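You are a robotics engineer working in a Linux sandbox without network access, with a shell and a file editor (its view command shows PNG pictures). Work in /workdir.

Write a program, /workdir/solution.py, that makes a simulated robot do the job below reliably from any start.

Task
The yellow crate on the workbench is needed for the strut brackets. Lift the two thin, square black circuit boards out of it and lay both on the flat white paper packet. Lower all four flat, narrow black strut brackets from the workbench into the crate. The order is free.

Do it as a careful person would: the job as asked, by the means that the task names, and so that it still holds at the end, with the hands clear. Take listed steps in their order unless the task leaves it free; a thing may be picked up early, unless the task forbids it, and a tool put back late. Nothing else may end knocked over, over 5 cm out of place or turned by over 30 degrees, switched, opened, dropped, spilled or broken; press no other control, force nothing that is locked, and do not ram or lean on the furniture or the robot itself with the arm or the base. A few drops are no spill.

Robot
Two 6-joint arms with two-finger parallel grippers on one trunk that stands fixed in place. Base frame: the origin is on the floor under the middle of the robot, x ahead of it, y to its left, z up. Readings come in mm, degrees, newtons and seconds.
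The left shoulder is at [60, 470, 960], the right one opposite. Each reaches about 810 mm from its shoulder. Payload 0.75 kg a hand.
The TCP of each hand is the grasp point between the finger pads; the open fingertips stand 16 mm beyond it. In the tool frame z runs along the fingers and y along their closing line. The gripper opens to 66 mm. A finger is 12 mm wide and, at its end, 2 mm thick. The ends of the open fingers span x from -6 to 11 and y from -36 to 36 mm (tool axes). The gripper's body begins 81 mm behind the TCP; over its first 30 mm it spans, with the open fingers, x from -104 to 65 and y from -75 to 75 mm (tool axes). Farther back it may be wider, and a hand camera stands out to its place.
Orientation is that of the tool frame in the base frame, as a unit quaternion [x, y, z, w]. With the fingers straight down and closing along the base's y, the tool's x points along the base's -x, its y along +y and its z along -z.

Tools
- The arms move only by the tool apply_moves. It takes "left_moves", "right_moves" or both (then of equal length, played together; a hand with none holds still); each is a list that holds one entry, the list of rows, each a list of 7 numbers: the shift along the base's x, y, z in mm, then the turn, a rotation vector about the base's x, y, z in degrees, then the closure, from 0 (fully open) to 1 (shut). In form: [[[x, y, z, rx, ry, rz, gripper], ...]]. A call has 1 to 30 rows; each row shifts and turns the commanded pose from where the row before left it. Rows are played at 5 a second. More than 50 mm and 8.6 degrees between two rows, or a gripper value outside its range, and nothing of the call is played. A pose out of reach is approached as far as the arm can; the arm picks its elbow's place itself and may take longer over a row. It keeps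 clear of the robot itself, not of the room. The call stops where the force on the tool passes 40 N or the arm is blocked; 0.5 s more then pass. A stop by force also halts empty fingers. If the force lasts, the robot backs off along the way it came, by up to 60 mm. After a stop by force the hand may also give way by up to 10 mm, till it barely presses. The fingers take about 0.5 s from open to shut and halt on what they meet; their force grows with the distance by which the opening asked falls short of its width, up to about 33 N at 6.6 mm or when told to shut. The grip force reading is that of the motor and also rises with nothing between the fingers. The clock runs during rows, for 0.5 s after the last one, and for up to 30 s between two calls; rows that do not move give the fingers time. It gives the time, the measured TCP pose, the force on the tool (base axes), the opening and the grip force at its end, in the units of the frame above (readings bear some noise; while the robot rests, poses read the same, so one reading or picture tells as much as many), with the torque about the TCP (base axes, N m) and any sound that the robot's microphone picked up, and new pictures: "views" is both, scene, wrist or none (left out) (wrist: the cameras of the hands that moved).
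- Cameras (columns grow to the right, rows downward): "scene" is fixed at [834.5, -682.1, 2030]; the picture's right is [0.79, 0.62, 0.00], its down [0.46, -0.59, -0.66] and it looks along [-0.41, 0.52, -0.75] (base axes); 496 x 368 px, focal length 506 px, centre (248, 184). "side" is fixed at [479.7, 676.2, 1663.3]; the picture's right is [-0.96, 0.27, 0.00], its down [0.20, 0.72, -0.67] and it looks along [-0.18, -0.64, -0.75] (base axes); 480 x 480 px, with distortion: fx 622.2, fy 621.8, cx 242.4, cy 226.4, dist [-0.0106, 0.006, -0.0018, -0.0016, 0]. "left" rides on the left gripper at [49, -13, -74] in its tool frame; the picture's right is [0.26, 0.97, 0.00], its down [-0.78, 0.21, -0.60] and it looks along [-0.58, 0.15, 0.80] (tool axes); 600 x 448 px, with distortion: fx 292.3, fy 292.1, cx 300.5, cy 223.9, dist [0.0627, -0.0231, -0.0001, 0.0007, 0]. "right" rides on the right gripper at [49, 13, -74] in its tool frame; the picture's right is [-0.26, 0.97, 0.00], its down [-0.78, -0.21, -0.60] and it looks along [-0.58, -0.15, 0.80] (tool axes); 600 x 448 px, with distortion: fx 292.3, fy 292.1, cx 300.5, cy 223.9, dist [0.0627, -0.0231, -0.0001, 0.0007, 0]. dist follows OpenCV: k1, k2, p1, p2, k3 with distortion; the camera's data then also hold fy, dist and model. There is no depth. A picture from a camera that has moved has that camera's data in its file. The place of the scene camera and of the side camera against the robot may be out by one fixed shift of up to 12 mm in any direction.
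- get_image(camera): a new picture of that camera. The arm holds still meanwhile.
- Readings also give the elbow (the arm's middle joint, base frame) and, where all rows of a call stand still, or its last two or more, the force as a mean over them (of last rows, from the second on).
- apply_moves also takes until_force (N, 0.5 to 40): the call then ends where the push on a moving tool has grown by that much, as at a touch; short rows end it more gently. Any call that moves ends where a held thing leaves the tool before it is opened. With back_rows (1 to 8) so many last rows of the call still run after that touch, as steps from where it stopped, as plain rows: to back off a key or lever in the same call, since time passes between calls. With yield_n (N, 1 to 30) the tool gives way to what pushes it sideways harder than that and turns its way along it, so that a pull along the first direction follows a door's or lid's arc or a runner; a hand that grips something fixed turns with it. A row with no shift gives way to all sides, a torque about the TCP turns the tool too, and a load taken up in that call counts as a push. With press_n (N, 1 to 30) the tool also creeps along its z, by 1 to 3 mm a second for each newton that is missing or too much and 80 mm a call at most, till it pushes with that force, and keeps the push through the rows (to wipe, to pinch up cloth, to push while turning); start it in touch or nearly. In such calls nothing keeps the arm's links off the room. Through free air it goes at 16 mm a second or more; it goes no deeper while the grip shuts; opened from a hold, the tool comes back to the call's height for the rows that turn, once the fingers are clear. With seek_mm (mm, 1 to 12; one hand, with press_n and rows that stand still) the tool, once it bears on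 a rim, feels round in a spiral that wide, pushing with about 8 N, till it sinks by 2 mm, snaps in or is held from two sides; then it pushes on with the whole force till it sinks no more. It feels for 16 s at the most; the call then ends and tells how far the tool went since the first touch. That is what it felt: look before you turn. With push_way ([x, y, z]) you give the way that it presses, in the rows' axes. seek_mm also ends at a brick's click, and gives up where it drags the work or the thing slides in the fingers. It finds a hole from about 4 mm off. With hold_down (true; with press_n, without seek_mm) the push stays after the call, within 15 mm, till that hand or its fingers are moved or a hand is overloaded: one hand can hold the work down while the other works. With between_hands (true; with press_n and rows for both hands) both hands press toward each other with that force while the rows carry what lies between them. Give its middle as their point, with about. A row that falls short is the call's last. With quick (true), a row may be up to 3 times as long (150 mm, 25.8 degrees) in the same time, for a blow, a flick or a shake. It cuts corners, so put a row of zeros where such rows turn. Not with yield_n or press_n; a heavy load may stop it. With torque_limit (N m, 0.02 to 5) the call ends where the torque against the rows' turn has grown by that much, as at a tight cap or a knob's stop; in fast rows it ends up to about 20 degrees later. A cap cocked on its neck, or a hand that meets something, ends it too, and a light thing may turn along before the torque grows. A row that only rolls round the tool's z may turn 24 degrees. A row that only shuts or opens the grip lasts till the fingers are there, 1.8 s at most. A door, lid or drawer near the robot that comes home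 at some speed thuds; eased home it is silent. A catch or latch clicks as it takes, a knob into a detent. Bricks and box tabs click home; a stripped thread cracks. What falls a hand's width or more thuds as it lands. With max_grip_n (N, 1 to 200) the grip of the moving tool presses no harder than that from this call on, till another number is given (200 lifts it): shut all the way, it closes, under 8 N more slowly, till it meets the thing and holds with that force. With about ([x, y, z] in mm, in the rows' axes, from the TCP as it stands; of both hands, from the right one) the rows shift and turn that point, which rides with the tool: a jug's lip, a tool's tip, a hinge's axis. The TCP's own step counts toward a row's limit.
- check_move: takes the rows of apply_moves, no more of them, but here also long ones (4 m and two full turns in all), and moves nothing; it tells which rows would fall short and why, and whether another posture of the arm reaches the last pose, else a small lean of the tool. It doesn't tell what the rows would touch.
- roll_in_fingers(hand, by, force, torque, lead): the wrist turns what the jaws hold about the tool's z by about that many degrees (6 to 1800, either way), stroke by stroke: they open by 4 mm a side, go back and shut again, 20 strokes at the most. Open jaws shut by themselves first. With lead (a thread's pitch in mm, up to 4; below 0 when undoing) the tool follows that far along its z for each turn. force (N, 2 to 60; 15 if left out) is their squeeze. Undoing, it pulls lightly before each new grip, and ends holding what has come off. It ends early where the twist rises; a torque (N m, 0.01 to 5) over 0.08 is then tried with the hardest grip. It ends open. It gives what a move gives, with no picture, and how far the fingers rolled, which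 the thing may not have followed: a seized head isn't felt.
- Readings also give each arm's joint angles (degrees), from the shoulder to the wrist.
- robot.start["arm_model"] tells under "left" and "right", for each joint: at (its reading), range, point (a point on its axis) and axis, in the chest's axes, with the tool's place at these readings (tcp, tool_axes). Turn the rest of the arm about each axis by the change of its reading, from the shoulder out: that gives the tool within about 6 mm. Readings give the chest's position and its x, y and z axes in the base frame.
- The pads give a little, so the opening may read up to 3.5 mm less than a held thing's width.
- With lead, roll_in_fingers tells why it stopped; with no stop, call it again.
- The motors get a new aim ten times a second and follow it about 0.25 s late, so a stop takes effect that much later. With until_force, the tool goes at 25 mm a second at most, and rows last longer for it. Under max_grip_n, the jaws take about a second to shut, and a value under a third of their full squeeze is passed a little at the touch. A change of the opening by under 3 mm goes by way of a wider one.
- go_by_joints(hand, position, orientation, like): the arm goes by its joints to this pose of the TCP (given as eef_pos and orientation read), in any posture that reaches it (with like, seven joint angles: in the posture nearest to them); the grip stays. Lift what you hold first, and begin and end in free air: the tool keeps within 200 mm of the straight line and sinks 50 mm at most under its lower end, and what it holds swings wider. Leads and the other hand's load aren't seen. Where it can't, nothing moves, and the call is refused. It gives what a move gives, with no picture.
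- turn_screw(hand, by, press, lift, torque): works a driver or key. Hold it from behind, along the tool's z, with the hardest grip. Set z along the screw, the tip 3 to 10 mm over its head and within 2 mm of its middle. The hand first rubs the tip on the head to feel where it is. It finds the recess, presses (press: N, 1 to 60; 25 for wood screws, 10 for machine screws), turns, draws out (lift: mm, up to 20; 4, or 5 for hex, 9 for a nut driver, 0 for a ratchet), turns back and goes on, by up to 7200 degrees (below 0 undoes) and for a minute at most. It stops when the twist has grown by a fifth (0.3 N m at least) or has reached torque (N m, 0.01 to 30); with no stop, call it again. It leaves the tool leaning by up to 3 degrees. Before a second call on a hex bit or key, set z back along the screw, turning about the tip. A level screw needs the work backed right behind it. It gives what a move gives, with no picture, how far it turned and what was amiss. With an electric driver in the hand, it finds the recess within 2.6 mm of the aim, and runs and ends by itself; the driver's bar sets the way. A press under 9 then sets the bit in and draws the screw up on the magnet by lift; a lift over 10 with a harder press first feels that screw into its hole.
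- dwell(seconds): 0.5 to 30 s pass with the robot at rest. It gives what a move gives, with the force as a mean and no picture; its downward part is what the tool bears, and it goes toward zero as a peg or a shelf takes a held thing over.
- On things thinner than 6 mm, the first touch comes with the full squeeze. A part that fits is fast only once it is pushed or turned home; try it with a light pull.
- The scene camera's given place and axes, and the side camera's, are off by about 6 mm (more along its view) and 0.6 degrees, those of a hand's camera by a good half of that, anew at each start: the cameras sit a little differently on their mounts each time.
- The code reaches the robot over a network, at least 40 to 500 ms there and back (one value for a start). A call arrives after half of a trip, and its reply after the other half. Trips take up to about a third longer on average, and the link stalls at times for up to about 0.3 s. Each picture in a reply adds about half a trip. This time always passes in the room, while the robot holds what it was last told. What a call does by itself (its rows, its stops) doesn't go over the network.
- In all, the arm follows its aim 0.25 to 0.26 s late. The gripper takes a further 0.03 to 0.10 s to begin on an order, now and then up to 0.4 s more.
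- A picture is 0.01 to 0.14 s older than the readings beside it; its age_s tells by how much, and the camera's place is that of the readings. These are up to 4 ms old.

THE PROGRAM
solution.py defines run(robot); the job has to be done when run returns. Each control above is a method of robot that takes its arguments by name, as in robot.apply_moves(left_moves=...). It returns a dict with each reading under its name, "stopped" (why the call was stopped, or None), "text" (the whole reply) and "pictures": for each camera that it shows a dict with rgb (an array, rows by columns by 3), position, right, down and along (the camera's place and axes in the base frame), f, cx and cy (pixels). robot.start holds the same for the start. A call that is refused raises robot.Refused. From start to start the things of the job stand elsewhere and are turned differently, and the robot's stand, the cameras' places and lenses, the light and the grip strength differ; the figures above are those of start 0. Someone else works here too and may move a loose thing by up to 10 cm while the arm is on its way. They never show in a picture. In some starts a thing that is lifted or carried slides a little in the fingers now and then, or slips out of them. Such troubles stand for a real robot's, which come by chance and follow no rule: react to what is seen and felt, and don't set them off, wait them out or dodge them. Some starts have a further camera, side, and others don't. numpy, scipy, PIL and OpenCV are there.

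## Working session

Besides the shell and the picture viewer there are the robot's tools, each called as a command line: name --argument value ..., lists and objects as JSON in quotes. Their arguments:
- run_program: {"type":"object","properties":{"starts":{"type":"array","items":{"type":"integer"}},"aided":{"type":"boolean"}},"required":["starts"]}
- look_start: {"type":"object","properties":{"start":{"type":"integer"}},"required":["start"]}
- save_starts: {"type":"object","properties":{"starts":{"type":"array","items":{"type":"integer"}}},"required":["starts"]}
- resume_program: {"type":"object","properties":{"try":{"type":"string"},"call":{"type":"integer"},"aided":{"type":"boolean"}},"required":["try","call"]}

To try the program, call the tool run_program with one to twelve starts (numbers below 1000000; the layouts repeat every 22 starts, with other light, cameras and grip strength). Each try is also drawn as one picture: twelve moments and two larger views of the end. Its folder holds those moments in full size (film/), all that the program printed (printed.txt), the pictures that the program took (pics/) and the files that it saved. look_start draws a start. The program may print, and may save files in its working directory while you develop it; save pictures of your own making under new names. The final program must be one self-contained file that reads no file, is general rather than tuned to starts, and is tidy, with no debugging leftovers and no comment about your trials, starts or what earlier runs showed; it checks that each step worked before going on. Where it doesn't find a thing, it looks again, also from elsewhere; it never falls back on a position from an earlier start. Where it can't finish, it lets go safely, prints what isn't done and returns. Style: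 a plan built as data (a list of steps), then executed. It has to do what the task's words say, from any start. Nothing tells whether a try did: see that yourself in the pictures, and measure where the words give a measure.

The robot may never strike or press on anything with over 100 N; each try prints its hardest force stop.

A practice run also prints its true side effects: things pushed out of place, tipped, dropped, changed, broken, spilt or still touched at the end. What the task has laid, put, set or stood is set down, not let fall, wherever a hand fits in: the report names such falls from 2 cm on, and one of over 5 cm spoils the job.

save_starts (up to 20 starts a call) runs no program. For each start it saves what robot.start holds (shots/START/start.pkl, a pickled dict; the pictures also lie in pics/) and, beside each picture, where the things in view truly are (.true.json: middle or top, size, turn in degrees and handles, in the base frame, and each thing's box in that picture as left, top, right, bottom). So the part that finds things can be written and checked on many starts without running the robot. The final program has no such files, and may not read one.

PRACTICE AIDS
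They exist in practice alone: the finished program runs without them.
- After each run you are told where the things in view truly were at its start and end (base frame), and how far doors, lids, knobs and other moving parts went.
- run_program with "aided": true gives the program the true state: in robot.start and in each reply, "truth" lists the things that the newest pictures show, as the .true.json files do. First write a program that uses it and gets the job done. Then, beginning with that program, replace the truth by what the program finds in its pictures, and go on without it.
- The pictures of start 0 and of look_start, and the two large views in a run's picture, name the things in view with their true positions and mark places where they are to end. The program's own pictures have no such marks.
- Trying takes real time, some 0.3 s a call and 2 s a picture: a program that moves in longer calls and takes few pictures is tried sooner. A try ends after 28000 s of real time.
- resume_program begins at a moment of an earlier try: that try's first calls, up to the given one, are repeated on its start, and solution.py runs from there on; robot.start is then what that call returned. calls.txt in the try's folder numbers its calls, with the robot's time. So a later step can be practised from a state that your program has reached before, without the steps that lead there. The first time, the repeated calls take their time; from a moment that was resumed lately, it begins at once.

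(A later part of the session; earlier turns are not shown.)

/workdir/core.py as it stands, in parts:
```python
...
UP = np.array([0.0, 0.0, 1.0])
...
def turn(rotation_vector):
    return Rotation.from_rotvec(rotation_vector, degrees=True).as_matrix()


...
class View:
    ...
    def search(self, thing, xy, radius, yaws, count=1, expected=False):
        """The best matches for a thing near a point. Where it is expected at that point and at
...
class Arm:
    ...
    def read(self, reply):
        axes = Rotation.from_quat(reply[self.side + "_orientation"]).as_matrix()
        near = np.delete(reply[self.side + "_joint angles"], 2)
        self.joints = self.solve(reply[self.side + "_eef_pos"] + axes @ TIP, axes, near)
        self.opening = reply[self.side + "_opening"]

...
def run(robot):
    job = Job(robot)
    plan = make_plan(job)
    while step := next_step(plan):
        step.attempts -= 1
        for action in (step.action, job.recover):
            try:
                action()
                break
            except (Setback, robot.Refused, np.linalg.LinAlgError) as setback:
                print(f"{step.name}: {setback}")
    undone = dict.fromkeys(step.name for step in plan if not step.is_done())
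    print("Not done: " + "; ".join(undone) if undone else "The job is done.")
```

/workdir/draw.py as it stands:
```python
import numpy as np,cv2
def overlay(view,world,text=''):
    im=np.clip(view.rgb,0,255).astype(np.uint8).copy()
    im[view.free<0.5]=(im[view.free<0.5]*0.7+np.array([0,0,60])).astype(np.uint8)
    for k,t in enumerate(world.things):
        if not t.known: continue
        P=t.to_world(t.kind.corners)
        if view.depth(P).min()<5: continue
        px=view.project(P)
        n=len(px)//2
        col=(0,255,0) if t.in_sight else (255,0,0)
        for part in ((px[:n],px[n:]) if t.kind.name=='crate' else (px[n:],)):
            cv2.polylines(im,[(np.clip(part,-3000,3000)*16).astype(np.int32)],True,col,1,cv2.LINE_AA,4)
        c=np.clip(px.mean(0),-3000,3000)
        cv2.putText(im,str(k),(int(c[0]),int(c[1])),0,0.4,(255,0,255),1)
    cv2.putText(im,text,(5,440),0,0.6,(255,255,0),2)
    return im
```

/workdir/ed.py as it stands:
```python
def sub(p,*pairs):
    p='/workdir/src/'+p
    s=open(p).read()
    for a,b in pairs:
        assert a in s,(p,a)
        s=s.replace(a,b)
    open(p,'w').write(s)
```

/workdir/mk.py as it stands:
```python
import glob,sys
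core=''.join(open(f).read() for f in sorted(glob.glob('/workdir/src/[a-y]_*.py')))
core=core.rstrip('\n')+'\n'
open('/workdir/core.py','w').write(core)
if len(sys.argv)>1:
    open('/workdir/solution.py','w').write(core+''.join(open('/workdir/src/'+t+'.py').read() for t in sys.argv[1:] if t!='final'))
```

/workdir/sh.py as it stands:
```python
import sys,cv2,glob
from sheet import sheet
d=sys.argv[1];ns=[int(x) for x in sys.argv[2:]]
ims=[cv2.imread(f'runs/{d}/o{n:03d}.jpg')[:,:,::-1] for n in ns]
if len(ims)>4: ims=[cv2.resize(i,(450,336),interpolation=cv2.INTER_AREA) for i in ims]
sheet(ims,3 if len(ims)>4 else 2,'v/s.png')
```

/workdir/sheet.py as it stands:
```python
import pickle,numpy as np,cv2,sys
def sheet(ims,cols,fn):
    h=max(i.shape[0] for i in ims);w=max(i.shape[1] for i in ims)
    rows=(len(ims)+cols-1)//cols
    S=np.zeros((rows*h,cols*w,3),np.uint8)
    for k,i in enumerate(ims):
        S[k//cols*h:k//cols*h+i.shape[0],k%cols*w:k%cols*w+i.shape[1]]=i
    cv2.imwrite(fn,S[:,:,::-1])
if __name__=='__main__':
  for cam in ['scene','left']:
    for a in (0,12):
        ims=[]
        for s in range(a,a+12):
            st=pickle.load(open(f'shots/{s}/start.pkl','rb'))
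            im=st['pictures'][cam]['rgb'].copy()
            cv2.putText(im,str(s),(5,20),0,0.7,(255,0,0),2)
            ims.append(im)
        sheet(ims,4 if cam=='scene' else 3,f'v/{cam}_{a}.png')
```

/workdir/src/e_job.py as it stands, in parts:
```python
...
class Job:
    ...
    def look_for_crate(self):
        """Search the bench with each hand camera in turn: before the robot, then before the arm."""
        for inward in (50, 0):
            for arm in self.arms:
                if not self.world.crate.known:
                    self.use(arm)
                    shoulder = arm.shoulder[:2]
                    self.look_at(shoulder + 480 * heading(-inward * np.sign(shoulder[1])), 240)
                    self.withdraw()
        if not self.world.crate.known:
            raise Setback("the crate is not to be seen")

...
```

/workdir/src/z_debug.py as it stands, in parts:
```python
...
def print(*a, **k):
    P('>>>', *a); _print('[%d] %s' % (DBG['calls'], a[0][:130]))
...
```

run_program --starts '[57,22,8,19]'

```text
start 57: the program ran to its end; ended at 355 s after 197 calls; force stops 0; side effects: none; picture: runs/033_start57/film.png
truly, at the start (base frame, mm): square sensor board middle [364.0, -20.0, 907.0], turned -90.0 degrees; white packet middle [580.0, -245.0, 902.0], turned -148.0 degrees; square sensor board middle [415.0, -20.0, 908.0], turned -90.0 degrees; strut bracket middle [427.0, -153.0, 904.0], turned 141.0 degrees; yellow crate middle [389.0, -20.0, 936.0], turned -90.0 degrees; strut bracket middle [472.0, -140.0, 904.0], turned -126.0 degrees; strut bracket middle [470.0, -184.0, 904.0], turned -127.0 degrees; strut bracket middle [419.0, -207.0, 904.0], turned -124.0 degrees; nut bag middle [548.0, 34.0,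 909.0], turned -63.0 degrees
truly, at the end (base frame, mm): square sensor board middle [591.0, -269.0, 907.0], turned -62.0 degrees; white packet middle [578.0, -241.0, 902.0], turned -148.0 degrees; square sensor board middle [562.0, -214.0, 907.0], turned -57.0 degrees; strut bracket middle [424.0, 4.0, 908.0], turned -180.0 degrees; yellow crate middle [388.0, -14.0, 935.0], turned -89.0 degrees; strut bracket middle [357.0, -32.0, 908.0], turned -179.0 degrees; strut bracket middle [366.0, 2.0, 908.0], turned -180.0 degrees; strut bracket middle [419.0, -26.0, 908.0], turned 179.0 degrees; cap screw middle [438.0, -732.0, 902.0], turned 111.0 degrees; hex driver middle [372.0, -757.0, 909.0], turned 73.0 degrees; hex driver middle [489.0, -766.0, 908.0], turned 4.0 degrees; cap screw middle [447.0, -798.0, 919.0], turned -85.0 degrees; cap screw middle [445.0, -813.0, 915.0], turned 55.0 degrees; cap screw middle [454.0, -813.0, 918.0], turned 80.0 degrees; cap screw middle [451.0, -820.0, 920.0], turned 82.0 degrees
[197] The job is done.

start 22: the program ran to its end; ended at 102 s after 42 calls; force stops 0; side effects: none; picture: runs/033_start22/film.png
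truly, at the start (base frame, mm): square sensor board middle [272.0, 173.0, 907.0], turned -45.0 degrees; white packet middle [522.0, 255.0, 902.0], turned -113.0 degrees; square sensor board middle [307.0, 208.0, 908.0], turned -45.0 degrees; strut bracket middle [410.0, 123.0, 904.0], turned -174.0 degrees; yellow crate middle [289.0, 190.0, 936.0], turned -45.0 degrees; strut bracket middle [432.0, 164.0, 904.0], turned -81.0 degrees; strut bracket middle [462.0, 132.0, 904.0], turned -82.0 degrees; strut bracket middle [442.0, 79.0, 904.0], turned -79.0 degrees; nut bag middle [364.0, 341.0, 909.0], turned -18.0 degrees; lock nut middle [399.0, 329.0, 902.0], turned -25.0 degrees; lock nut middle [400.0, 317.0, 902.0], turned -45.0 degrees; round pod lid middle [616.0, 449.0, 1014.0], turned -17.0 degrees; parachute pod middle [616.0, 449.0, 955.0], turned -17.0 degrees
truly, at the end (base frame, mm): square sensor board middle [272.0, 173.0, 907.0], turned -45.0 degrees; white packet middle [522.0, 255.0, 902.0], turned -113.0 degrees; square sensor board middle [307.0, 208.0, 908.0], turned -45.0 degrees; strut bracket middle [410.0, 123.0, 904.0], turned -174.0 degrees; yellow crate middle [289.0, 190.0, 936.0], turned -45.0 degrees; strut bracket middle [432.0, 164.0, 904.0], turned -81.0 degrees; strut bracket middle [462.0, 132.0, 904.0], turned -82.0 degrees; strut bracket middle [442.0, 79.0, 904.0], turned -79.0 degrees; nut bag middle [364.0, 341.0, 909.0], turned -18.0 degrees; round pod lid middle [616.0, 449.0, 1014.0], turned -17.0 degrees; parachute pod middle [616.0, 449.0, 955.0], turned -17.0 degrees
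[14] find the work and choose an arm: the crate is not to be seen
[28] find the work and choose an arm: the crate is not to be seen
[42] find the work and choose an arm: the crate is not to be seen
[42] Not done: find the work and choose an arm; look the work over; lay board 1 on the packet; lay board 2 on the packet; lower bracket

start 8: the program ran to its end; ended at 387 s after 214 calls; force stops 0; side effects: none; picture: runs/033_start8/film.png
truly, at the start (base frame, mm): square sensor board middle [414.0, 30.0, 907.0], turned -90.0 degrees; white packet middle [635.0, -160.0, 902.0], turned -172.0 degrees; square sensor board middle [465.0, 30.0, 908.0], turned -90.0 degrees; strut bracket middle [477.0, -103.0, 904.0], turned 141.0 degrees; yellow crate middle [439.0, 30.0, 936.0], turned -90.0 degrees; strut bracket middle [522.0, -90.0, 904.0], turned -126.0 degrees; strut bracket middle [520.0, -133.0, 904.0], turned -127.0 degrees; strut bracket middle [469.0, -156.0, 904.0], turned -124.0 degrees
truly, at the end (base frame, mm): square sensor board middle [623.0, -195.0, 907.0], turned -81.0 degrees; white packet middle [635.0, -160.0, 902.0], turned -172.0 degrees; square sensor board middle [618.0, -138.0, 907.0], turned -71.0 degrees; strut bracket middle [426.0, 44.0, 917.0], turned 4.0 degrees; yellow crate middle [441.0, 27.0, 935.0], turned -91.0 degrees; strut bracket middle [473.0, 40.0, 908.0], turned -91.0 degrees; strut bracket middle [422.0, 15.0, 908.0], turned -180.0 degrees; strut bracket middle [425.0, 42.0, 908.0], turned -178.0 degrees; hex driver middle [422.0, -707.0, 909.0], turned 73.0 degrees; screw drawer middle [538.0, -757.0, 923.0], turned -76.0 degrees
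[214] The job is done.

start 19: the program ran to its end; ended at 367 s after 192 calls; force stops 0; side effects: none; picture: runs/033_start19/film.png
truly, at the start (base frame, mm): square sensor board middle [414.0, -20.0, 907.0], turned -90.0 degrees; white packet middle [601.0, -222.0, 902.0], turned 176.0 degrees; square sensor board middle [465.0, -20.0, 908.0], turned -90.0 degrees; strut bracket middle [477.0, -153.0, 904.0], turned 141.0 degrees; yellow crate middle [439.0, -20.0, 936.0], turned -90.0 degrees; strut bracket middle [522.0, -140.0, 904.0], turned -126.0 degrees; strut bracket middle [520.0, -183.0, 904.0], turned -127.0 degrees; strut bracket middle [469.0, -206.0, 904.0], turned -124.0 degrees; nut bag middle [598.0, 34.0, 909.0], turned -63.0 degrees
truly, at the end (base frame, mm): square sensor board middle [594.0, -256.0, 907.0], turned -91.0 degrees; white packet middle [601.0, -225.0, 902.0], turned 176.0 degrees; square sensor board middle [590.0, -198.0, 907.0], turned -84.0 degrees; strut bracket middle [473.0, -32.0, 908.0], turned -177.0 degrees; yellow crate middle [437.0, -19.0, 935.0], turned -89.0 degrees; strut bracket middle [470.0, -8.0, 908.0], turned -160.0 degrees; strut bracket middle [415.0, -1.0, 908.0], turned -177.0 degrees; strut bracket middle [414.0, -31.0, 908.0], turned -177.0 degrees; hex driver middle [422.0, -757.0, 909.0], turned 73.0 degrees
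[192] The job is done.
```

```bash
cd /workdir && grep -E "look|discov|distrust" runs/033_start22/debug.txt | head -12 | cut -c1-140; grep -E "discov|distrust" runs/033_start57/debug.txt | cut -c1-80; python3 sh.py 033_start22 1 2 3 4
```

```text
[4 6s]   discovered packet 1 [530.5 254.3 -25. ]
[4 6s]   discovered bracket 4 [438.5 165.3 -82.5]
[4 6s]   discovered bracket 5 [467.5 132.3 -82.5]
[4 6s]   discovered bracket 6 [445.5  81.3 -82.5]
[4 6s]   discovered bracket 7 [ 414.5  124.3 -180. ]
[4 6s] look 1 [ 324  147 1129  -50    0   -1] -s--ssss 
[7 15s]   discovered bracket 6 [458.3  75.8 -82.5]
[7 15s] look 2 [ 324 -146 1130   50    1    1] -s--ssss pa0.87/0.78 br0.71/0.65 br0.52/1.00 br0.71/0.55
[10 24s] look 3 [ 474  463 1141    0    2   -1] -s--kkkk pa0.84/0.40
[13 30s] look 4 [ 475 -452 1136    0    1    0] -k--kkkk 
[18 41s] look 5 [ 323  146 1140  -49    1    0] -s--ssss pa0.91/0.75 br0.79/0.97 br0.82/0.79 br0.57/1.00 br0.78/0.97
[21 49s] look 6 [ 323 -144 1136   50    2    0] -s--ssks pa0.91/0.72 br0.68/0.69 br0.54/1.00 br0.76/0.52
[4 7s]   discovered crate 0 [391.5 -10.    0. ]
[4 7s]   discovered board 2 [420.4  -8.1   0. ]
[7 17s]   discovered crate 0 [396.2 -20.6   5. ]
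[7 17s]   discovered board 2 [425.4 -18.4   0. ]
[7 17s]   discovered bracket 4 [ 488.4 -139.4 -127.5]
[7 17s]   discovered bracket 5 [ 439.4 -153.4  142.5]
[7 17s]   discovered bracket 6 [ 488.4 -188.4   60. ]
[7 17s]   discovered bracket 7 [ 436.4 -204.4 -120. ]
[13 28s]   discovered board 3 [363.4 -22.3   0. ]
[23 47s]   discovered packet 1 [ 574.8 -247.8  -55. ]
[23 47s]   discovered board 2 [412.8 -23.8   0. ]
```

View /workdir/v/s.png

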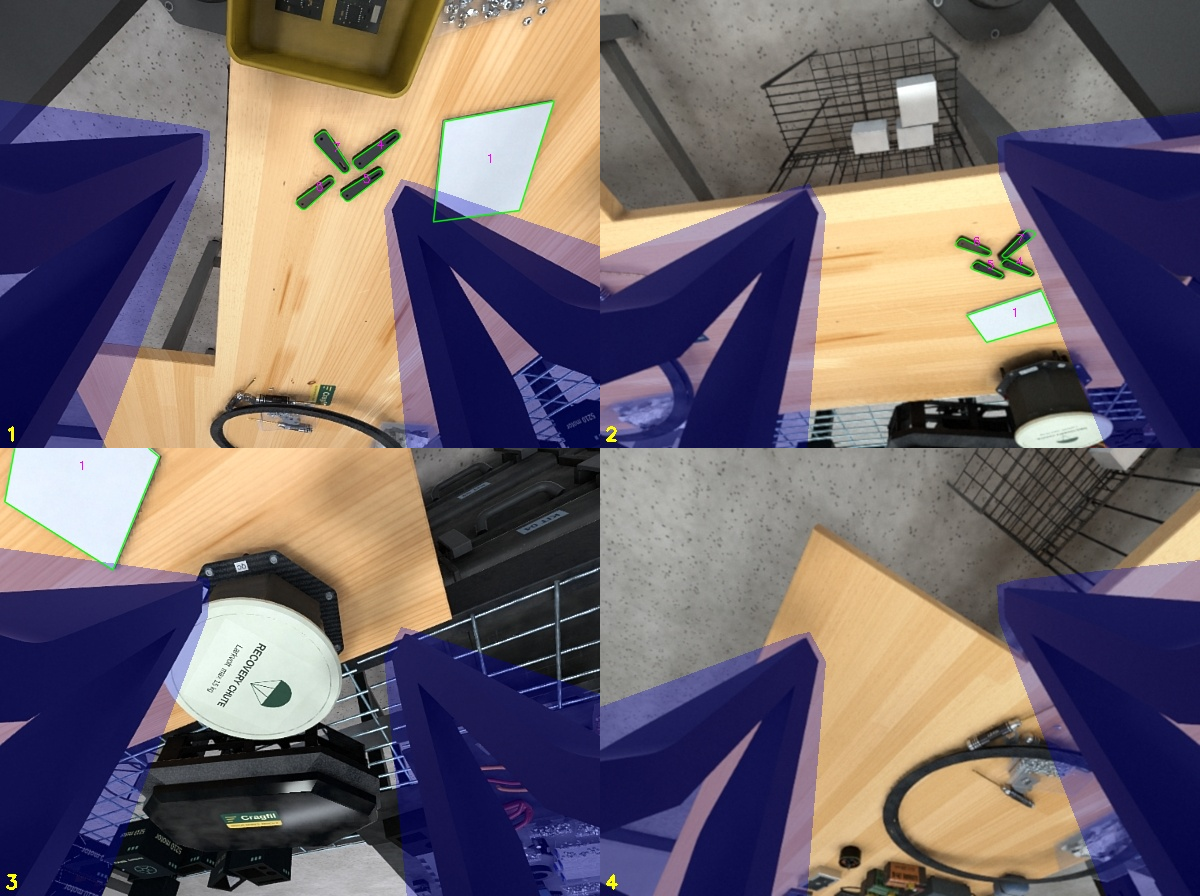

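```bash
cd /workdir && python3 - <<'EOF'
from ed import sub
sub('e_job.py',('''        """Search the bench with each hand camera in turn: before the robot, then before the arm."""
        for inward in (50, 0):
''','''        """Where the fixed cameras do not show the crate, search with each hand camera in turn."""
        for inward, distance in ((50, 480), (50, 340), (15, 420)):
'''),('shoulder + 480 * heading','shoulder + distance * heading'))
EOF
python3 mk.py z_debug z_blind
```

```text
(no output)
```

run_program --starts '[22,66]'

```text
start 22: the program ran to its end; ended at 380 s after 182 calls; force stops 0; side effects: none; picture: runs/034_start22/film.png
truly, at the start (base frame, mm): square sensor board middle [272.0, 173.0, 907.0], turned -45.0 degrees; white packet middle [522.0, 255.0, 902.0], turned -113.0 degrees; square sensor board middle [307.0, 208.0, 908.0], turned -45.0 degrees; strut bracket middle [410.0, 123.0, 904.0], turned -174.0 degrees; yellow crate middle [289.0, 190.0, 936.0], turned -45.0 degrees; strut bracket middle [432.0, 164.0, 904.0], turned -81.0 degrees; strut bracket middle [462.0, 132.0, 904.0], turned -82.0 degrees; strut bracket middle [442.0, 79.0, 904.0], turned -79.0 degrees; nut bag middle [364.0, 341.0, 909.0], turned -18.0 degrees; lock nut middle [399.0, 329.0, 902.0], turned -25.0 degrees; lock nut middle [400.0, 317.0, 902.0], turned -45.0 degrees; round pod lid middle [616.0, 449.0, 1014.0], turned -17.0 degrees; parachute pod middle [616.0, 449.0, 955.0], turned -17.0 degrees
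truly, at the end (base frame, mm): square sensor board middle [550.0, 241.0, 907.0], turned 68.0 degrees; white packet middle [522.0, 253.0, 902.0], turned -113.0 degrees; square sensor board middle [488.0, 267.0, 907.0], turned 65.0 degrees; strut bracket middle [297.0, 220.0, 908.0], turned -132.0 degrees; yellow crate middle [288.0, 187.0, 935.0], turned -44.0 degrees; strut bracket middle [279.0, 152.0, 908.0], turned -131.0 degrees; strut bracket middle [321.0, 201.0, 908.0], turned 44.0 degrees; strut bracket middle [256.0, 171.0, 908.0], turned -134.0 degrees; nut bag middle [364.0, 341.0, 909.0], turned -18.0 degrees; lock nut middle [399.0, 329.0, 902.0], turned -25.0 degrees; lock nut middle [400.0, 317.0, 902.0], turned -45.0 degrees; round pod lid middle [616.0, 449.0, 1014.0], turned -17.0 degrees; parachute pod middle [616.0, 449.0, 955.0], turned -17.0 degrees
[182] The job is done.

start 66: the program ran to its end; ended at 328 s after 185 calls; force stops 0; side effects: none; picture: runs/034_start66/film.png
truly, at the start (base frame, mm): square sensor board middle [272.0, 173.0, 907.0], turned -45.0 degrees; white packet middle [522.0, 255.0, 902.0], turned -113.0 degrees; square sensor board middle [307.0, 208.0, 908.0], turned -45.0 degrees; strut bracket middle [410.0, 123.0, 904.0], turned -174.0 degrees; yellow crate middle [289.0, 190.0, 936.0], turned -45.0 degrees; strut bracket middle [432.0, 164.0, 904.0], turned -81.0 degrees; strut bracket middle [462.0, 132.0, 904.0], turned -82.0 degrees; strut bracket middle [442.0, 79.0, 904.0], turned -79.0 degrees; nut bag middle [364.0, 341.0, 909.0], turned -18.0 degrees; lock nut middle [399.0, 329.0, 902.0], turned -25.0 degrees; lock nut middle [400.0, 317.0, 902.0], turned -45.0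 degrees; round pod lid middle [616.0, 449.0, 1014.0], turned -17.0 degrees; parachute pod middle [616.0, 449.0, 955.0], turned -17.0 degrees
truly, at the end (base frame, mm): square sensor board middle [554.0, 241.0, 907.0], turned 67.0 degrees; white packet middle [521.0, 254.0, 902.0], turned -113.0 degrees; square sensor board middle [491.0, 268.0, 907.0], turned -114.0 degrees; strut bracket middle [302.0, 222.0, 908.0], turned -132.0 degrees; yellow crate middle [290.0, 188.0, 935.0], turned -44.0 degrees; strut bracket middle [280.0, 155.0, 908.0], turned -135.0 degrees; strut bracket middle [323.0, 201.0, 908.0], turned 43.0 degrees; strut bracket middle [261.0, 176.0, 908.0], turned -134.0 degrees; nut bag middle [364.0, 341.0, 909.0], turned -18.0 degrees; lock nut middle [399.0, 329.0, 902.0], turned -25.0 degrees; lock nut middle [400.0, 317.0, 902.0], turned -45.0 degrees; round pod lid middle [616.0, 449.0, 1014.0], turned -17.0 degrees; parachute pod middle [616.0, 449.0, 955.0], turned -17.0 degrees
[185] The job is done.
```

```bash
cd /workdir && python3 mk.py z_debug && rm -rf src_v5 && cp -r src src_v5 && cat > scan.py <<'EOF'
import glob,re,sys
for d in sorted(glob.glob('runs/%s_*'%sys.argv[1])):
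    L=open(d+'/debug.txt').read().split('\n')
    first=next((i for i,l in enumerate(L) if ' aim ' in l),len(L))
    late=[re.sub(r'\s+',' ',l)[:42] for l in L[first:] if 'discovered' in l or 'distrust' in l]
    t=[float(re.search(r'touch (\S+)',l).group(1)) for l in L if ' touch ' in l]
    c=[float(re.search(r'cost (\S+)',l).group(1)) for l in L if ' aim ' in l]
    q={k:min([float(x) for l in L if ' look ' in l for x in re.findall(k+r'(\d\.\d\d)/',l)] or [9]) for k in ('cr','pa')}
    print(d[5:],'looks',sum(' look ' in l for l in L),'touch %.1f..%.1f'%(min(t or [0]),max(t or [0])),'cost<=%.0f'%max(c or [0]),q,late)
EOF
```

```text
(no output)
```

run_program --starts '[80,81,82,83,84,85,86,87,88,89,90,91]'

```text
start 80: the program ran to its end; ended at 340 s after 193 calls; force stops 0; side effects: none; picture: runs/035_start80/film.png
truly, at the start (base frame, mm): square sensor board middle [364.0, -20.0, 907.0], turned -90.0 degrees; white packet middle [586.0, -168.0, 902.0], turned 53.0 degrees; square sensor board middle [415.0, -20.0, 908.0], turned -90.0 degrees; strut bracket middle [427.0, -153.0, 904.0], turned 141.0 degrees; yellow crate middle [389.0, -20.0, 936.0], turned -90.0 degrees; strut bracket middle [472.0, -140.0, 904.0], turned -126.0 degrees; strut bracket middle [470.0, -184.0, 904.0], turned -127.0 degrees; strut bracket middle [419.0, -207.0, 904.0], turned -124.0 degrees; nut bag middle [548.0, 34.0, 909.0], turned -63.0 degrees
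truly, at the end (base frame, mm): square sensor board middle [603.0, -192.0, 907.0], turned -50.0 degrees; white packet middle [586.0, -168.0, 902.0], turned 53.0 degrees; square sensor board middle [561.0, -150.0, 907.0], turned -43.0 degrees; strut bracket middle [421.0, -1.0, 908.0], turned -158.0 degrees; yellow crate middle [388.0, -13.0, 935.0], turned -90.0 degrees; strut bracket middle [356.0, -28.0, 908.0], turned -180.0 degrees; strut bracket middle [362.0, 1.0, 908.0], turned -175.0 degrees; strut bracket middle [419.0, -29.0, 908.0], turned -180.0 degrees; hex driver middle [372.0, -757.0, 909.0], turned 73.0 degrees; hex driver middle [489.0, -766.0, 908.0], turned 4.0 degrees
[193] The job is done.

start 81: the program ran to its end; ended at 318 s after 198 calls; force stops 0; side effects: none; picture: runs/035_start81/film.png
truly, at the start (base frame, mm): square sensor board middle [314.0, -70.0, 907.0], turned -90.0 degrees; white packet middle [523.0, -247.0, 902.0], turned 13.0 degrees; square sensor board middle [365.0, -70.0, 908.0], turned -90.0 degrees; strut bracket middle [377.0, -203.0, 904.0], turned 141.0 degrees; yellow crate middle [339.0, -70.0, 936.0], turned -90.0 degrees; strut bracket middle [422.0, -190.0, 904.0], turned -126.0 degrees; strut bracket middle [420.0, -233.0, 904.0], turned -127.0 degrees; strut bracket middle [369.0, -257.0, 904.0], turned -124.0 degrees; nut bag middle [498.0, -16.0, 909.0], turned -63.0 degrees
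truly, at the end (base frame, mm): square sensor board middle [516.0, -216.0, 907.0], turned -73.0 degrees; white packet middle [523.0, -247.0, 902.0], turned 13.0 degrees; square sensor board middle [529.0, -280.0, 907.0], turned -76.0 degrees; strut bracket middle [306.0, -56.0, 908.0], turned -178.0 degrees; yellow crate middle [339.0, -72.0, 935.0], turned -88.0 degrees; strut bracket middle [307.0, -85.0, 908.0], turned -179.0 degrees; strut bracket middle [369.0, -55.0, 908.0], turned -176.0 degrees; strut bracket middle [371.0, -85.0, 908.0], turned -177.0 degrees; cap screw middle [388.0, -782.0, 902.0], turned 111.0 degrees; hex driver middle [439.0, -816.0, 908.0], turned 4.0 degrees
[54] lay board 2 on the packet: stopped in row 3 (right hand): the held thing left the tool; the commanded pose is now the measured one
[198] The job is done.

start 82: the program ran to its end; ended at 303 s after 191 calls; force stops 0; side effects: none; picture: runs/035_start82/film.png
truly, at the start (base frame, mm): square sensor board middle [364.0, -70.0, 907.0], turned -90.0 degrees; white packet middle [583.0, -278.0, 902.0], turned -163.0 degrees; square sensor board middle [415.0, -70.0, 908.0], turned -90.0 degrees; strut bracket middle [427.0, -203.0, 904.0], turned 141.0 degrees; yellow crate middle [389.0, -70.0, 936.0], turned -90.0 degrees; strut bracket middle [472.0, -190.0, 904.0], turned -126.0 degrees; strut bracket middle [470.0, -233.0, 904.0], turned -127.0 degrees; strut bracket middle [419.0, -256.0, 904.0], turned -124.0 degrees
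truly, at the end (base frame, mm): square sensor board middle [587.0, -308.0, 907.0], turned -71.0 degrees; white packet middle [583.0, -277.0, 902.0], turned -163.0 degrees; square sensor board middle [573.0, -248.0, 907.0], turned -71.0 degrees; strut bracket middle [424.0, -89.0, 908.0], turned 157.0 degrees; yellow crate middle [387.0, -70.0, 935.0], turned -89.0 degrees; strut bracket middle [357.0, -58.0, 908.0], turned -179.0 degrees; strut bracket middle [362.0, -88.0, 908.0], turned 180.0 degrees; strut bracket middle [419.0, -58.0, 908.0], turned -176.0 degrees
[191] The job is done.

start 83: the program ran to its end; ended at 329 s after 180 calls; force stops 0; side effects: none; picture: runs/035_start83/film.png
truly, at the start (base frame, mm): square sensor board middle [364.0, -20.0, 907.0], turned -90.0 degrees; white packet middle [581.0, -148.0, 902.0], turned 78.0 degrees; square sensor board middle [415.0, -20.0, 908.0], turned -90.0 degrees; strut bracket middle [427.0, -153.0, 904.0], turned 141.0 degrees; yellow crate middle [389.0, -20.0, 936.0], turned -90.0 degrees; strut bracket middle [472.0, -140.0, 904.0], turned -126.0 degrees; strut bracket middle [470.0, -183.0, 904.0], turned -127.0 degrees; strut bracket middle [419.0, -206.0, 904.0], turned -124.0 degrees; nut bag middle [548.0, 34.0, 909.0], turned -63.0 degrees
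truly, at the end (base frame, mm): square sensor board middle [600.0, -164.0, 907.0], turned -34.0 degrees; white packet middle [579.0, -147.0, 902.0], turned 78.0 degrees; square sensor board middle [551.0, -143.0, 907.0], turned -23.0 degrees; strut bracket middle [425.0, 5.0, 908.0], turned 180.0 degrees; yellow crate middle [389.0, -11.0, 935.0], turned -89.0 degrees; strut bracket middle [361.0, -26.0, 908.0], turned -178.0 degrees; strut bracket middle [420.0, -22.0, 908.0], turned -177.0 degrees; strut bracket middle [365.0, 3.0, 908.0], turned 174.0 degrees; hex driver middle [372.0, -757.0, 909.0], turned 73.0 degrees; hex driver middle [489.0, -765.0, 908.0], turned 4.0 degrees
[180] The job is done.

start 84: the program ran to its end; ended at 368 s after 181 calls; force stops 0; side effects: none; picture: runs/035_start84/film.png
truly, at the start (base frame, mm): square sensor board middle [364.0, -20.0, 907.0], turned -90.0 degrees; white packet middle [580.0, -139.0, 902.0], turned 163.0 degrees; square sensor board middle [415.0, -20.0, 908.0], turned -90.0 degrees; strut bracket middle [427.0, -153.0, 904.0], turned 141.0 degrees; yellow crate middle [389.0, -20.0, 936.0], turned -90.0 degrees; strut bracket middle [472.0, -140.0, 904.0], turned -126.0 degrees; strut bracket middle [470.0, -183.0, 904.0], turned -127.0 degrees; strut bracket middle [419.0, -206.0, 904.0], turned -124.0 degrees; nut bag middle [548.0, 34.0, 909.0], turned -63.0 degrees
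truly, at the end (base frame, mm): square sensor board middle [577.0, -112.0, 907.0], turned -43.0 degrees; white packet middle [578.0, -137.0, 902.0], turned 163.0 degrees; square sensor board middle [569.0, -165.0, 907.0], turned -28.0 degrees; strut bracket middle [424.0, -36.0, 908.0], turned -180.0 degrees; yellow crate middle [388.0, -21.0, 935.0], turned -87.0 degrees; strut bracket middle [360.0, -5.0, 908.0], turned -177.0 degrees; strut bracket middle [421.0, -7.0, 908.0], turned -171.0 degrees; strut bracket middle [360.0, -33.0, 908.0], turned -179.0 degrees; hex driver middle [372.0, -757.0, 909.0], turned 73.0 degrees; hex driver middle [489.0, -765.0, 908.0], turned 4.0 degrees
[181] The job is done.

start 85: the program ran to its end; ended at 294 s after 187 calls; force stops 0; side effects: none; picture: runs/035_start85/film.png
truly, at the start (base frame, mm): square sensor board middle [414.0, -20.0, 907.0], turned -90.0 degrees; white packet middle [601.0, -222.0, 902.0], turned 176.0 degrees; square sensor board middle [465.0, -20.0, 908.0], turned -90.0 degrees; strut bracket middle [477.0, -153.0, 904.0], turned 141.0 degrees; yellow crate middle [439.0, -20.0, 936.0], turned -90.0 degrees; strut bracket middle [522.0, -140.0, 904.0], turned -126.0 degrees; strut bracket middle [520.0, -184.0, 904.0], turned -127.0 degrees; strut bracket middle [469.0, -207.0, 904.0], turned -124.0 degrees
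truly, at the end (base frame, mm): square sensor board middle [590.0, -256.0, 907.0], turned -90.0 degrees; white packet middle [601.0, -226.0, 902.0], turned 176.0 degrees; square sensor board middle [595.0, -195.0, 907.0], turned -84.0 degrees; strut bracket middle [422.0, -32.0, 917.0], turned -175.0 degrees; yellow crate middle [440.0, -19.0, 935.0], turned -88.0 degrees; strut bracket middle [411.0, -4.0, 908.0], turned -177.0 degrees; strut bracket middle [472.0, -4.0, 908.0], turned -162.0 degrees; strut bracket middle [418.0, -32.0, 908.0], turned -178.0 degrees; hex driver middle [422.0, -757.0, 909.0], turned 73.0 degrees
[187] The job is done.

start 86: the program ran to its end; ended at 316 s after 189 calls; force stops 0; side effects: none; picture: runs/035_start86/film.png
truly, at the start (base frame, mm): square sensor board middle [364.0, -20.0, 907.0], turned -90.0 degrees; white packet middle [553.0, -129.0, 902.0], turned -179.0 degrees; square sensor board middle [415.0, -20.0, 908.0], turned -90.0 degrees; strut bracket middle [427.0, -153.0, 904.0], turned 141.0 degrees; yellow crate middle [389.0, -20.0, 936.0], turned -90.0 degrees; strut bracket middle [472.0, -140.0, 904.0], turned -126.0 degrees; strut bracket middle [470.0, -183.0, 904.0], turned -127.0 degrees; strut bracket middle [419.0, -206.0, 904.0], turned -124.0 degrees
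truly, at the end (base frame, mm): square sensor board middle [545.0, -105.0, 907.0], turned -73.0 degrees; white packet middle [553.0, -131.0, 902.0], turned -179.0 degrees; square sensor board middle [548.0, -161.0, 907.0], turned -83.0 degrees; strut bracket middle [419.0, 2.0, 908.0], turned -178.0 degrees; yellow crate middle [386.0, -12.0, 935.0], turned -89.0 degrees; strut bracket middle [357.0, -25.0, 908.0], turned 180.0 degrees; strut bracket middle [359.0, 5.0, 908.0], turned -177.0 degrees; strut bracket middle [419.0, -26.0, 908.0], turned 180.0 degrees; hex driver middle [372.0, -757.0, 909.0], turned 73.0 degrees; hex driver middle [489.0, -765.0, 908.0], turned 4.0 degrees
[189] The job is done.

start 87: the program ran to its end; ended at 339 s after 182 calls; force stops 0; side effects: none; picture: runs/035_start87/film.png
truly, at the start (base frame, mm): square sensor board middle [414.0, -70.0, 907.0], turned -90.0 degrees; white packet middle [639.0, -284.0, 902.0], turned 76.0 degrees; square sensor board middle [465.0, -70.0, 908.0], turned -90.0 degrees; strut bracket middle [477.0, -203.0, 904.0], turned 141.0 degrees; yellow crate middle [439.0, -70.0, 936.0], turned -90.0 degrees; strut bracket middle [522.0, -190.0, 904.0], turned -126.0 degrees; strut bracket middle [520.0, -233.0, 904.0], turned -127.0 degrees; strut bracket middle [469.0, -256.0, 904.0], turned -124.0 degrees
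truly, at the end (base frame, mm): square sensor board middle [661.0, -298.0, 907.0], turned -90.0 degrees; white packet middle [640.0, -285.0, 902.0], turned 76.0 degrees; square sensor board middle [613.0, -277.0, 907.0], turned -96.0 degrees; strut bracket middle [471.0, -78.0, 917.0], turned 179.0 degrees; yellow crate middle [438.0, -66.0, 935.0], turned -89.0 degrees; strut bracket middle [407.0, -84.0, 908.0], turned 180.0 degrees; strut bracket middle [417.0, -52.0, 908.0], turned -178.0 degrees; strut bracket middle [469.0, -77.0, 908.0], turned 178.0 degrees
[182] The job is done.

start 88: the program ran to its end; ended at 312 s after 179 calls; force stops 0; side effects: none; picture: runs/035_start88/film.png
truly, at the start (base frame, mm): square sensor board middle [272.0, 173.0, 907.0], turned -45.0 degrees; white packet middle [522.0, 255.0, 902.0], turned -113.0 degrees; square sensor board middle [307.0, 208.0, 908.0], turned -45.0 degrees; strut bracket middle [410.0, 123.0, 904.0], turned -174.0 degrees; yellow crate middle [289.0, 190.0, 936.0], turned -45.0 degrees; strut bracket middle [432.0, 164.0, 904.0], turned -81.0 degrees; strut bracket middle [462.0, 132.0, 904.0], turned -82.0 degrees; strut bracket middle [442.0, 79.0, 904.0], turned -79.0 degrees; nut bag middle [364.0, 341.0, 909.0], turned -18.0 degrees; lock nut middle [399.0, 329.0, 902.0], turned -25.0 degrees; lock nut middle [400.0, 317.0, 902.0], turned -45.0 degrees; round pod lid middle [616.0, 449.0, 1014.0], turned -17.0 degrees; parachute pod middle [616.0, 449.0, 955.0], turned -17.0 degrees
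truly, at the end (base frame, mm): square sensor board middle [556.0, 240.0, 907.0], turned 67.0 degrees; white packet middle [522.0, 253.0, 902.0], turned -113.0 degrees; square sensor board middle [496.0, 265.0, 907.0], turned 66.0 degrees; strut bracket middle [302.0, 221.0, 908.0], turned -133.0 degrees; yellow crate middle [288.0, 188.0, 935.0], turned -45.0 degrees; strut bracket middle [278.0, 156.0, 908.0], turned -136.0 degrees; strut bracket middle [322.0, 201.0, 908.0], turned 45.0 degrees; strut bracket middle [257.0, 178.0, 908.0], turned -133.0 degrees; nut bag middle [364.0, 341.0, 909.0], turned -18.0 degrees; lock nut middle [399.0, 329.0, 902.0], turned -25.0 degrees; lock nut middle [400.0, 317.0, 902.0], turned -45.0 degrees; round pod lid middle [616.0, 449.0, 1014.0], turned -17.0 degrees; parachute pod middle [616.0, 449.0, 955.0], turned -17.0 degrees
[179] The job is done.

start 89: the program ran to its end; ended at 318 s after 181 calls; force stops 0; side effects: none; picture: runs/035_start89/film.png
truly, at the start (base frame, mm): square sensor board middle [414.0, -70.0, 907.0], turned -90.0 degrees; white packet middle [627.0, -196.0, 902.0], turned -108.0 degrees; square sensor board middle [465.0, -70.0, 908.0], turned -90.0 degrees; strut bracket middle [477.0, -203.0, 904.0], turned 141.0 degrees; yellow crate middle [439.0, -70.0, 936.0], turned -90.0 degrees; strut bracket middle [522.0, -190.0, 904.0], turned -126.0 degrees; strut bracket middle [520.0, -234.0, 904.0], turned -127.0 degrees; strut bracket middle [469.0, -257.0, 904.0], turned -124.0 degrees
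truly, at the end (base frame, mm): square sensor board middle [648.0, -214.0, 907.0], turned -53.0 degrees; white packet middle [625.0, -194.0, 902.0], turned -108.0 degrees; square sensor board middle [597.0, -190.0, 907.0], turned -37.0 degrees; strut bracket middle [473.0, -49.0, 908.0], turned 179.0 degrees; yellow crate middle [437.0, -66.0, 935.0], turned -90.0 degrees; strut bracket middle [404.0, -83.0, 908.0], turned 178.0 degrees; strut bracket middle [416.0, -54.0, 908.0], turned -178.0 degrees; strut bracket middle [466.0, -81.0, 908.0], turned 179.0 degrees
[181] The job is done.

start 90: the program ran to its end; ended at 296 s after 186 calls; force stops 0; side effects: none; picture: runs/035_start90/film.png
truly, at the start (base frame, mm): square sensor board middle [364.0, -20.0, 907.0], turned -90.0 degrees; white packet middle [566.0, -156.0, 902.0], turned -179.0 degrees; square sensor board middle [415.0, -20.0, 908.0], turned -90.0 degrees; strut bracket middle [427.0, -153.0, 904.0], turned 141.0 degrees; yellow crate middle [389.0, -20.0, 936.0], turned -90.0 degrees; strut bracket middle [472.0, -140.0, 904.0], turned -126.0 degrees; strut bracket middle [470.0, -183.0, 904.0], turned -127.0 degrees; strut bracket middle [419.0, -206.0, 904.0], turned -124.0 degrees; nut bag middle [548.0, 34.0, 909.0], turned -63.0 degrees
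truly, at the end (base frame, mm): square sensor board middle [555.0, -129.0, 907.0], turned -75.0 degrees; white packet middle [567.0, -156.0, 902.0], turned -179.0 degrees; square sensor board middle [568.0, -186.0, 907.0], turned -84.0 degrees; strut bracket middle [352.0, -39.0, 908.0], turned 180.0 degrees; yellow crate middle [385.0, -19.0, 935.0], turned -91.0 degrees; strut bracket middle [355.0, -9.0, 908.0], turned -180.0 degrees; strut bracket middle [419.0, -4.0, 908.0], turned 179.0 degrees; strut bracket middle [413.0, -37.0, 908.0], turned 179.0 degrees; hex driver middle [372.0, -757.0, 909.0], turned 73.0 degrees; hex driver middle [489.0, -765.0, 908.0], turned 4.0 degrees
[186] The job is done.

start 91: the program ran to its end; ended at 328 s after 183 calls; force stops 0; side effects: none; picture: runs/035_start91/film.png
truly, at the start (base frame, mm): square sensor board middle [364.0, -20.0, 907.0], turned -90.0 degrees; white packet middle [588.0, -145.0, 902.0], turned 19.0 degrees; square sensor board middle [415.0, -20.0, 908.0], turned -90.0 degrees; strut bracket middle [427.0, -153.0, 904.0], turned 141.0 degrees; yellow crate middle [389.0, -20.0, 936.0], turned -90.0 degrees; strut bracket middle [472.0, -140.0, 904.0], turned -126.0 degrees; strut bracket middle [470.0, -184.0, 904.0], turned -127.0 degrees; strut bracket middle [419.0, -207.0, 904.0], turned -124.0 degrees; nut bag middle [548.0, 34.0, 909.0], turned -63.0 degrees
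truly, at the end (base frame, mm): square sensor board middle [564.0, -125.0, 907.0], turned -65.0 degrees; white packet middle [589.0, -147.0, 902.0], turned 19.0 degrees; square sensor board middle [599.0, -175.0, 907.0], turned -67.0 degrees; strut bracket middle [421.0, -32.0, 908.0], turned -179.0 degrees; yellow crate middle [388.0, -20.0, 935.0], turned -88.0 degrees; strut bracket middle [357.0, -5.0, 908.0], turned -178.0 degrees; strut bracket middle [420.0, -1.0, 908.0], turned -171.0 degrees; strut bracket middle [363.0, -34.0, 908.0], turned -177.0 degrees; cap screw middle [438.0, -732.0, 902.0], turned 111.0 degrees; hex driver middle [372.0, -757.0, 909.0], turned 73.0 degrees; hex driver middle [489.0, -766.0, 908.0], turned 4.0 degrees; cap screw middle [447.0, -798.0, 919.0], turned -85.0 degrees; cap screw middle [450.0, -805.0, 918.0], turned 120.0 degrees; cap screw middle [445.0, -813.0, 915.0], turned 55.0 degrees; cap screw middle [454.0, -813.0, 918.0], turned 80.0 degrees; cap screw middle [451.0, -820.0, 920.0], turned 82.0 degrees
[183] The job is done.
```

```bash
cd /workdir && python3 scan.py 035
```

```text
035_start80 looks 43 touch -3.6..0.6 cost<=4 {'cr': 0.84, 'pa': 0.83} []
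035_start81 looks 48 touch -2.2..0.9 cost<=3 {'cr': 0.83, 'pa': 0.82} ['[59 100s] discovered board 3 [ 519.6 -220.']
035_start82 looks 45 touch -3.5..1.1 cost<=7 {'cr': 0.85, 'pa': 0.84} []
035_start83 looks 43 touch -3.7..0.6 cost<=5 {'cr': 0.81, 'pa': 0.84} []
035_start84 looks 43 touch -4.3..1.1 cost<=4 {'cr': 0.79, 'pa': 0.81} []
035_start85 looks 43 touch -3.1..8.8 cost<=8 {'cr': 0.79, 'pa': 0.81} []
035_start86 looks 43 touch -3.5..1.2 cost<=4 {'cr': 0.81, 'pa': 0.78} []
035_start87 looks 43 touch -4.1..8.5 cost<=7 {'cr': 0.83, 'pa': 0.69} []
035_start88 looks 43 touch -0.8..0.7 cost<=3 {'cr': 0.84, 'pa': 0.66} []
035_start89 looks 43 touch -6.4..1.5 cost<=6 {'cr': 0.79, 'pa': 0.83} []
035_start90 looks 43 touch -3.9..1.1 cost<=3 {'cr': 0.82, 'pa': 0.83} []
035_start91 looks 43 touch -4.6..1.6 cost<=3 {'cr': 0.82, 'pa': 0.82} []
```

```bash
cd /workdir && python3 - <<'EOF'
import glob,re,numpy as np
from core import turn,UP
ref=np.array([[38,-133],[83,-120],[81,-163],[30,-186]]);n=0
for d in sorted(glob.glob('runs/03[1-5]_*')+glob.glob('runs/029_*')):
    try: L=open(d+'/debug.txt').read().split('\n')
    except OSError: L=open(d+'/printed.txt').read().split('\n')
    P=[l for l in L if 'PLACED' in l]
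    if not P: continue
    c=np.array([[float(x) for x in t.split(',')] for t in P[0].split('PLACED ')[1].split()])[0];yaw=(c[2]+90)%180-90
    n+=1
    for l in L:
        if 'aim bracket' in l:
            p=np.array([float(x) for x in re.search(r'\[([^\]]*)\] cost',l).group(1).split()])[:2]
            e=np.linalg.norm((p-c[:2])@turn(UP*yaw)[:2,:2]-ref,axis=1).min()
            if e>16: print(d[5:],'%.0f'%e,end='; ')
print(n,'runs')
EOF
python3 - <<'EOF'
from ed import sub
sub('e_job.py',("(Setback, robot.Refused, np.linalg.LinAlgError)","(Setback, robot.Refused, ValueError, cv2.error)"))
EOF
cat src/z_back.py; python3 mk.py z_debug z_back
```

```text
029_start48 16; 029_start52 35; 029_start52 40; 031_start74 34; 031_start74 38; 033_start8 34; 033_start8 38; 51 runs


# ================= test of the way out: no set-down is possible
_sd = Planner.set_downs
def _no(self, target):
    aims = _sd(self, target)
    for a in aims: a.cost += 100
    return aims
Planner.set_downs = _no
_mp = make_plan
def make_plan(job):
    plan = _mp(job)
    for s in plan:
        if s.attempts == 8: s.attempts = 1
    return plan
```

run_program --starts '[2]'

```text
start 2: the program ran to its end; ended at 430 s after 304 calls; force stops 0; side effects: none; picture: runs/036_start2/film.png
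truly, at the start (base frame, mm): square sensor board middle [364.0, -20.0, 907.0], turned -90.0 degrees; white packet middle [566.0, -156.0, 902.0], turned -179.0 degrees; square sensor board middle [415.0, -20.0, 908.0], turned -90.0 degrees; strut bracket middle [427.0, -153.0, 904.0], turned 141.0 degrees; yellow crate middle [389.0, -20.0, 936.0], turned -90.0 degrees; strut bracket middle [472.0, -140.0, 904.0], turned -126.0 degrees; strut bracket middle [470.0, -183.0, 904.0], turned -127.0 degrees; strut bracket middle [419.0, -206.0, 904.0], turned -124.0 degrees
truly, at the end (base frame, mm): square sensor board middle [362.0, -29.0, 906.0], turned -86.0 degrees; white packet middle [566.0, -156.0, 902.0], turned -179.0 degrees; square sensor board middle [416.0, -24.0, 906.0], turned -88.0 degrees; strut bracket middle [427.0, -153.0, 904.0], turned 141.0 degrees; yellow crate middle [386.0, -24.0, 935.0], turned -88.0 degrees; strut bracket middle [472.0, -140.0, 904.0], turned -126.0 degrees; strut bracket middle [470.0, -183.0, 904.0], turned -127.0 degrees; strut bracket middle [423.0, -215.0, 904.0], turned -125.0 degrees; hex driver middle [372.0, -757.0, 909.0], turned 73.0 degrees; hex driver middle [489.0, -765.0, 908.0], turned 4.0 degrees; cap screw middle [445.0, -813.0, 915.0], turned 55.0 degrees
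 hand has no room at the crate
[55] lower bracket 2 into the crate: the hand has no room at the crate
[58] lower bracket 3 into the crate: the hand has no room at the crate
[61] lower bracket 4 into the crate: the hand has no room at the crate
[87] lay board 1 on the packet: the hand has no room at the packet
[118] lay board 1 on the packet: the hand has no room at the packet
[148] lay board 1 on the packet: the hand has no room at the packet
[150] lay board 1 on the packet: the hand has no room at the packet
[151] lay board 1 on the packet: the hand has no room at the packet
[152] lay board 2 on the packet: the hand has no room at the packet
[153] lay board 2 on the packet: the hand has no room at the packet
[154] lay board 2 on the packet: the hand has no room at the packet
[155] lay board 2 on the packet: the hand has no room at the packet
[156] lay board 2 on the packet: the hand has no room at the packet
[181] lower bracket 1 into the crate: the hand has no room at the crate
[209] lower bracket 1 into the crate: the hand has no room at the crate
[234] lower bracket 1 into the crate: the hand has no room at the crate
[237] lower bracket 1 into the crate: the hand has no room at the crate
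[240] lower bracket 1 into the crate: the hand has no room at the crate
[243] lower bracket 2 into the crate: the hand has no room at the crate
[246] lower bracket 2 into the crate: the hand has no room at the crate
[249] lower bracket 2 into the crate: the hand has no room at the crate
[252] lower bracket 2 into the crate: the hand has no room at the crate
[255] lower bracket 2 into the crate: the hand has no room at the crate
[258] lower bracket 3 into the crate: the hand has no room at the crate
[261] lower bracket 3 into the crate: the hand has no room at the crate
[264] lower bracket 3 into the crate: the hand has no room at the crate
[267] lower bracket 3 into the crate: the hand has no room at the crate
[270] lower bracket 3 into the crate: the hand has no room at the crate
[273] lower bracket 4 into the crate: the hand has no room at the crate
[276] lower bracket 4 into the crate: the hand has no room at the crate
[279] lower bracket 4 into the crate: the hand has no room at the crate
[282] lower bracket 4 into the crate: the hand has no room at the crate
[285] lower bracket 4 into the crate: the hand has no room at the crate
[304] Not done: lay board 1 on the packet; lay board 2 on the packet; lower bracket 1 into the crate; lower bracket 2 into the crate; lo
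```

```bash
cd /workdir && python3 mk.py final && python3 - <<'EOF'
import ast,re,collections
s=open('solution.py').read();t=ast.parse(s)
print(len(s.split('\n')),'lines; long:')
for i,l in enumerate(s.split('\n'),1):
    if len(l)>110: print(i,len(l),l.strip()[:130])
words=collections.Counter(re.findall(r'[A-Za-z_]\w*',s))
names=set()
for n in ast.walk(t):
    if isinstance(n,(ast.FunctionDef,ast.ClassDef)): names.add(n.name)
    if isinstance(n,ast.Name) and isinstance(n.ctx,ast.Store): names.add(n.id)
    if isinstance(n,ast.Attribute) and isinstance(n.ctx,ast.Store): names.add(n.attr)
    if isinstance(n,ast.alias): names.add((n.asname or n.name))
print('used once:',[n for n in names if words[n]<2])
for f in ast.walk(t):
    if isinstance(f,ast.FunctionDef):
        loads={n.id for n in ast.walk(f) if isinstance(n,ast.Name) and isinstance(n.ctx,ast.Load)}
        st={n.id for n in ast.walk(f) if isinstance(n,ast.Name) and isinstance(n.ctx,ast.Store)}|{a.arg for a in f.args.args}
        u=st-loads-{'_','self'}
        if u: print('unused in',f.name,u)
print([ (i,l.strip()) for i,l in enumerate(s.split('\n'),1) if re.search(r'open\(|pickle|imwrite|truth|debug|trial run|print\(',l)])
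EOF
```

```text
1560 lines; long:
120 117 BRACKET = Kind("bracket", 4, rounded_outline(56, 16.4, 4.9, 10.5), 8.5, 360, 1.0, 0.5, top=8.5, width=14.0, play=7.0)
279 113 wooden = (blueness > 0.62) & (blueness < 0.86) & (blue < 0.8 * red) & (green > 0.68 * red) & (green > 70)
281 119 self.tint = tint or typical(blueness / WOOD_BLUENESS, wooden & (green < 250) & (green > 0.6 * self.level), 1.0)
349 116 return sample(self.white), sample(np.maximum(self.wood, self.glare / 2)), seen * (1 - sample(self.dark))
363 112 return cv2.fillConvexPoly(np.zeros((2 * size + 1,) * 2, np.uint8), hull, 255, cv2.LINE_AA, 4) >= 192
395 112 agreeing = np.array([(layer[patch] * stencil).sum() for layer, stencil in zip(layers, stencils[k])])
557 116 at_heights(grid(*np.outer(kind.half, np.linspace(-0.8, 0.8, 9))).reshape(-1, 2), kind.height / 2))
782 111 excesses = (beyond + 35) / 20, (beyond + 7) / 2, (bend - self.limits[4, 1] + 12) / 2, (twist - 145) / 4
used once: []
[(1557, 'print(f"{step.name}: {setback}")'), (1559, 'print("Not done: " + "; ".join(undone) if undone else "The job is done.")')]
```

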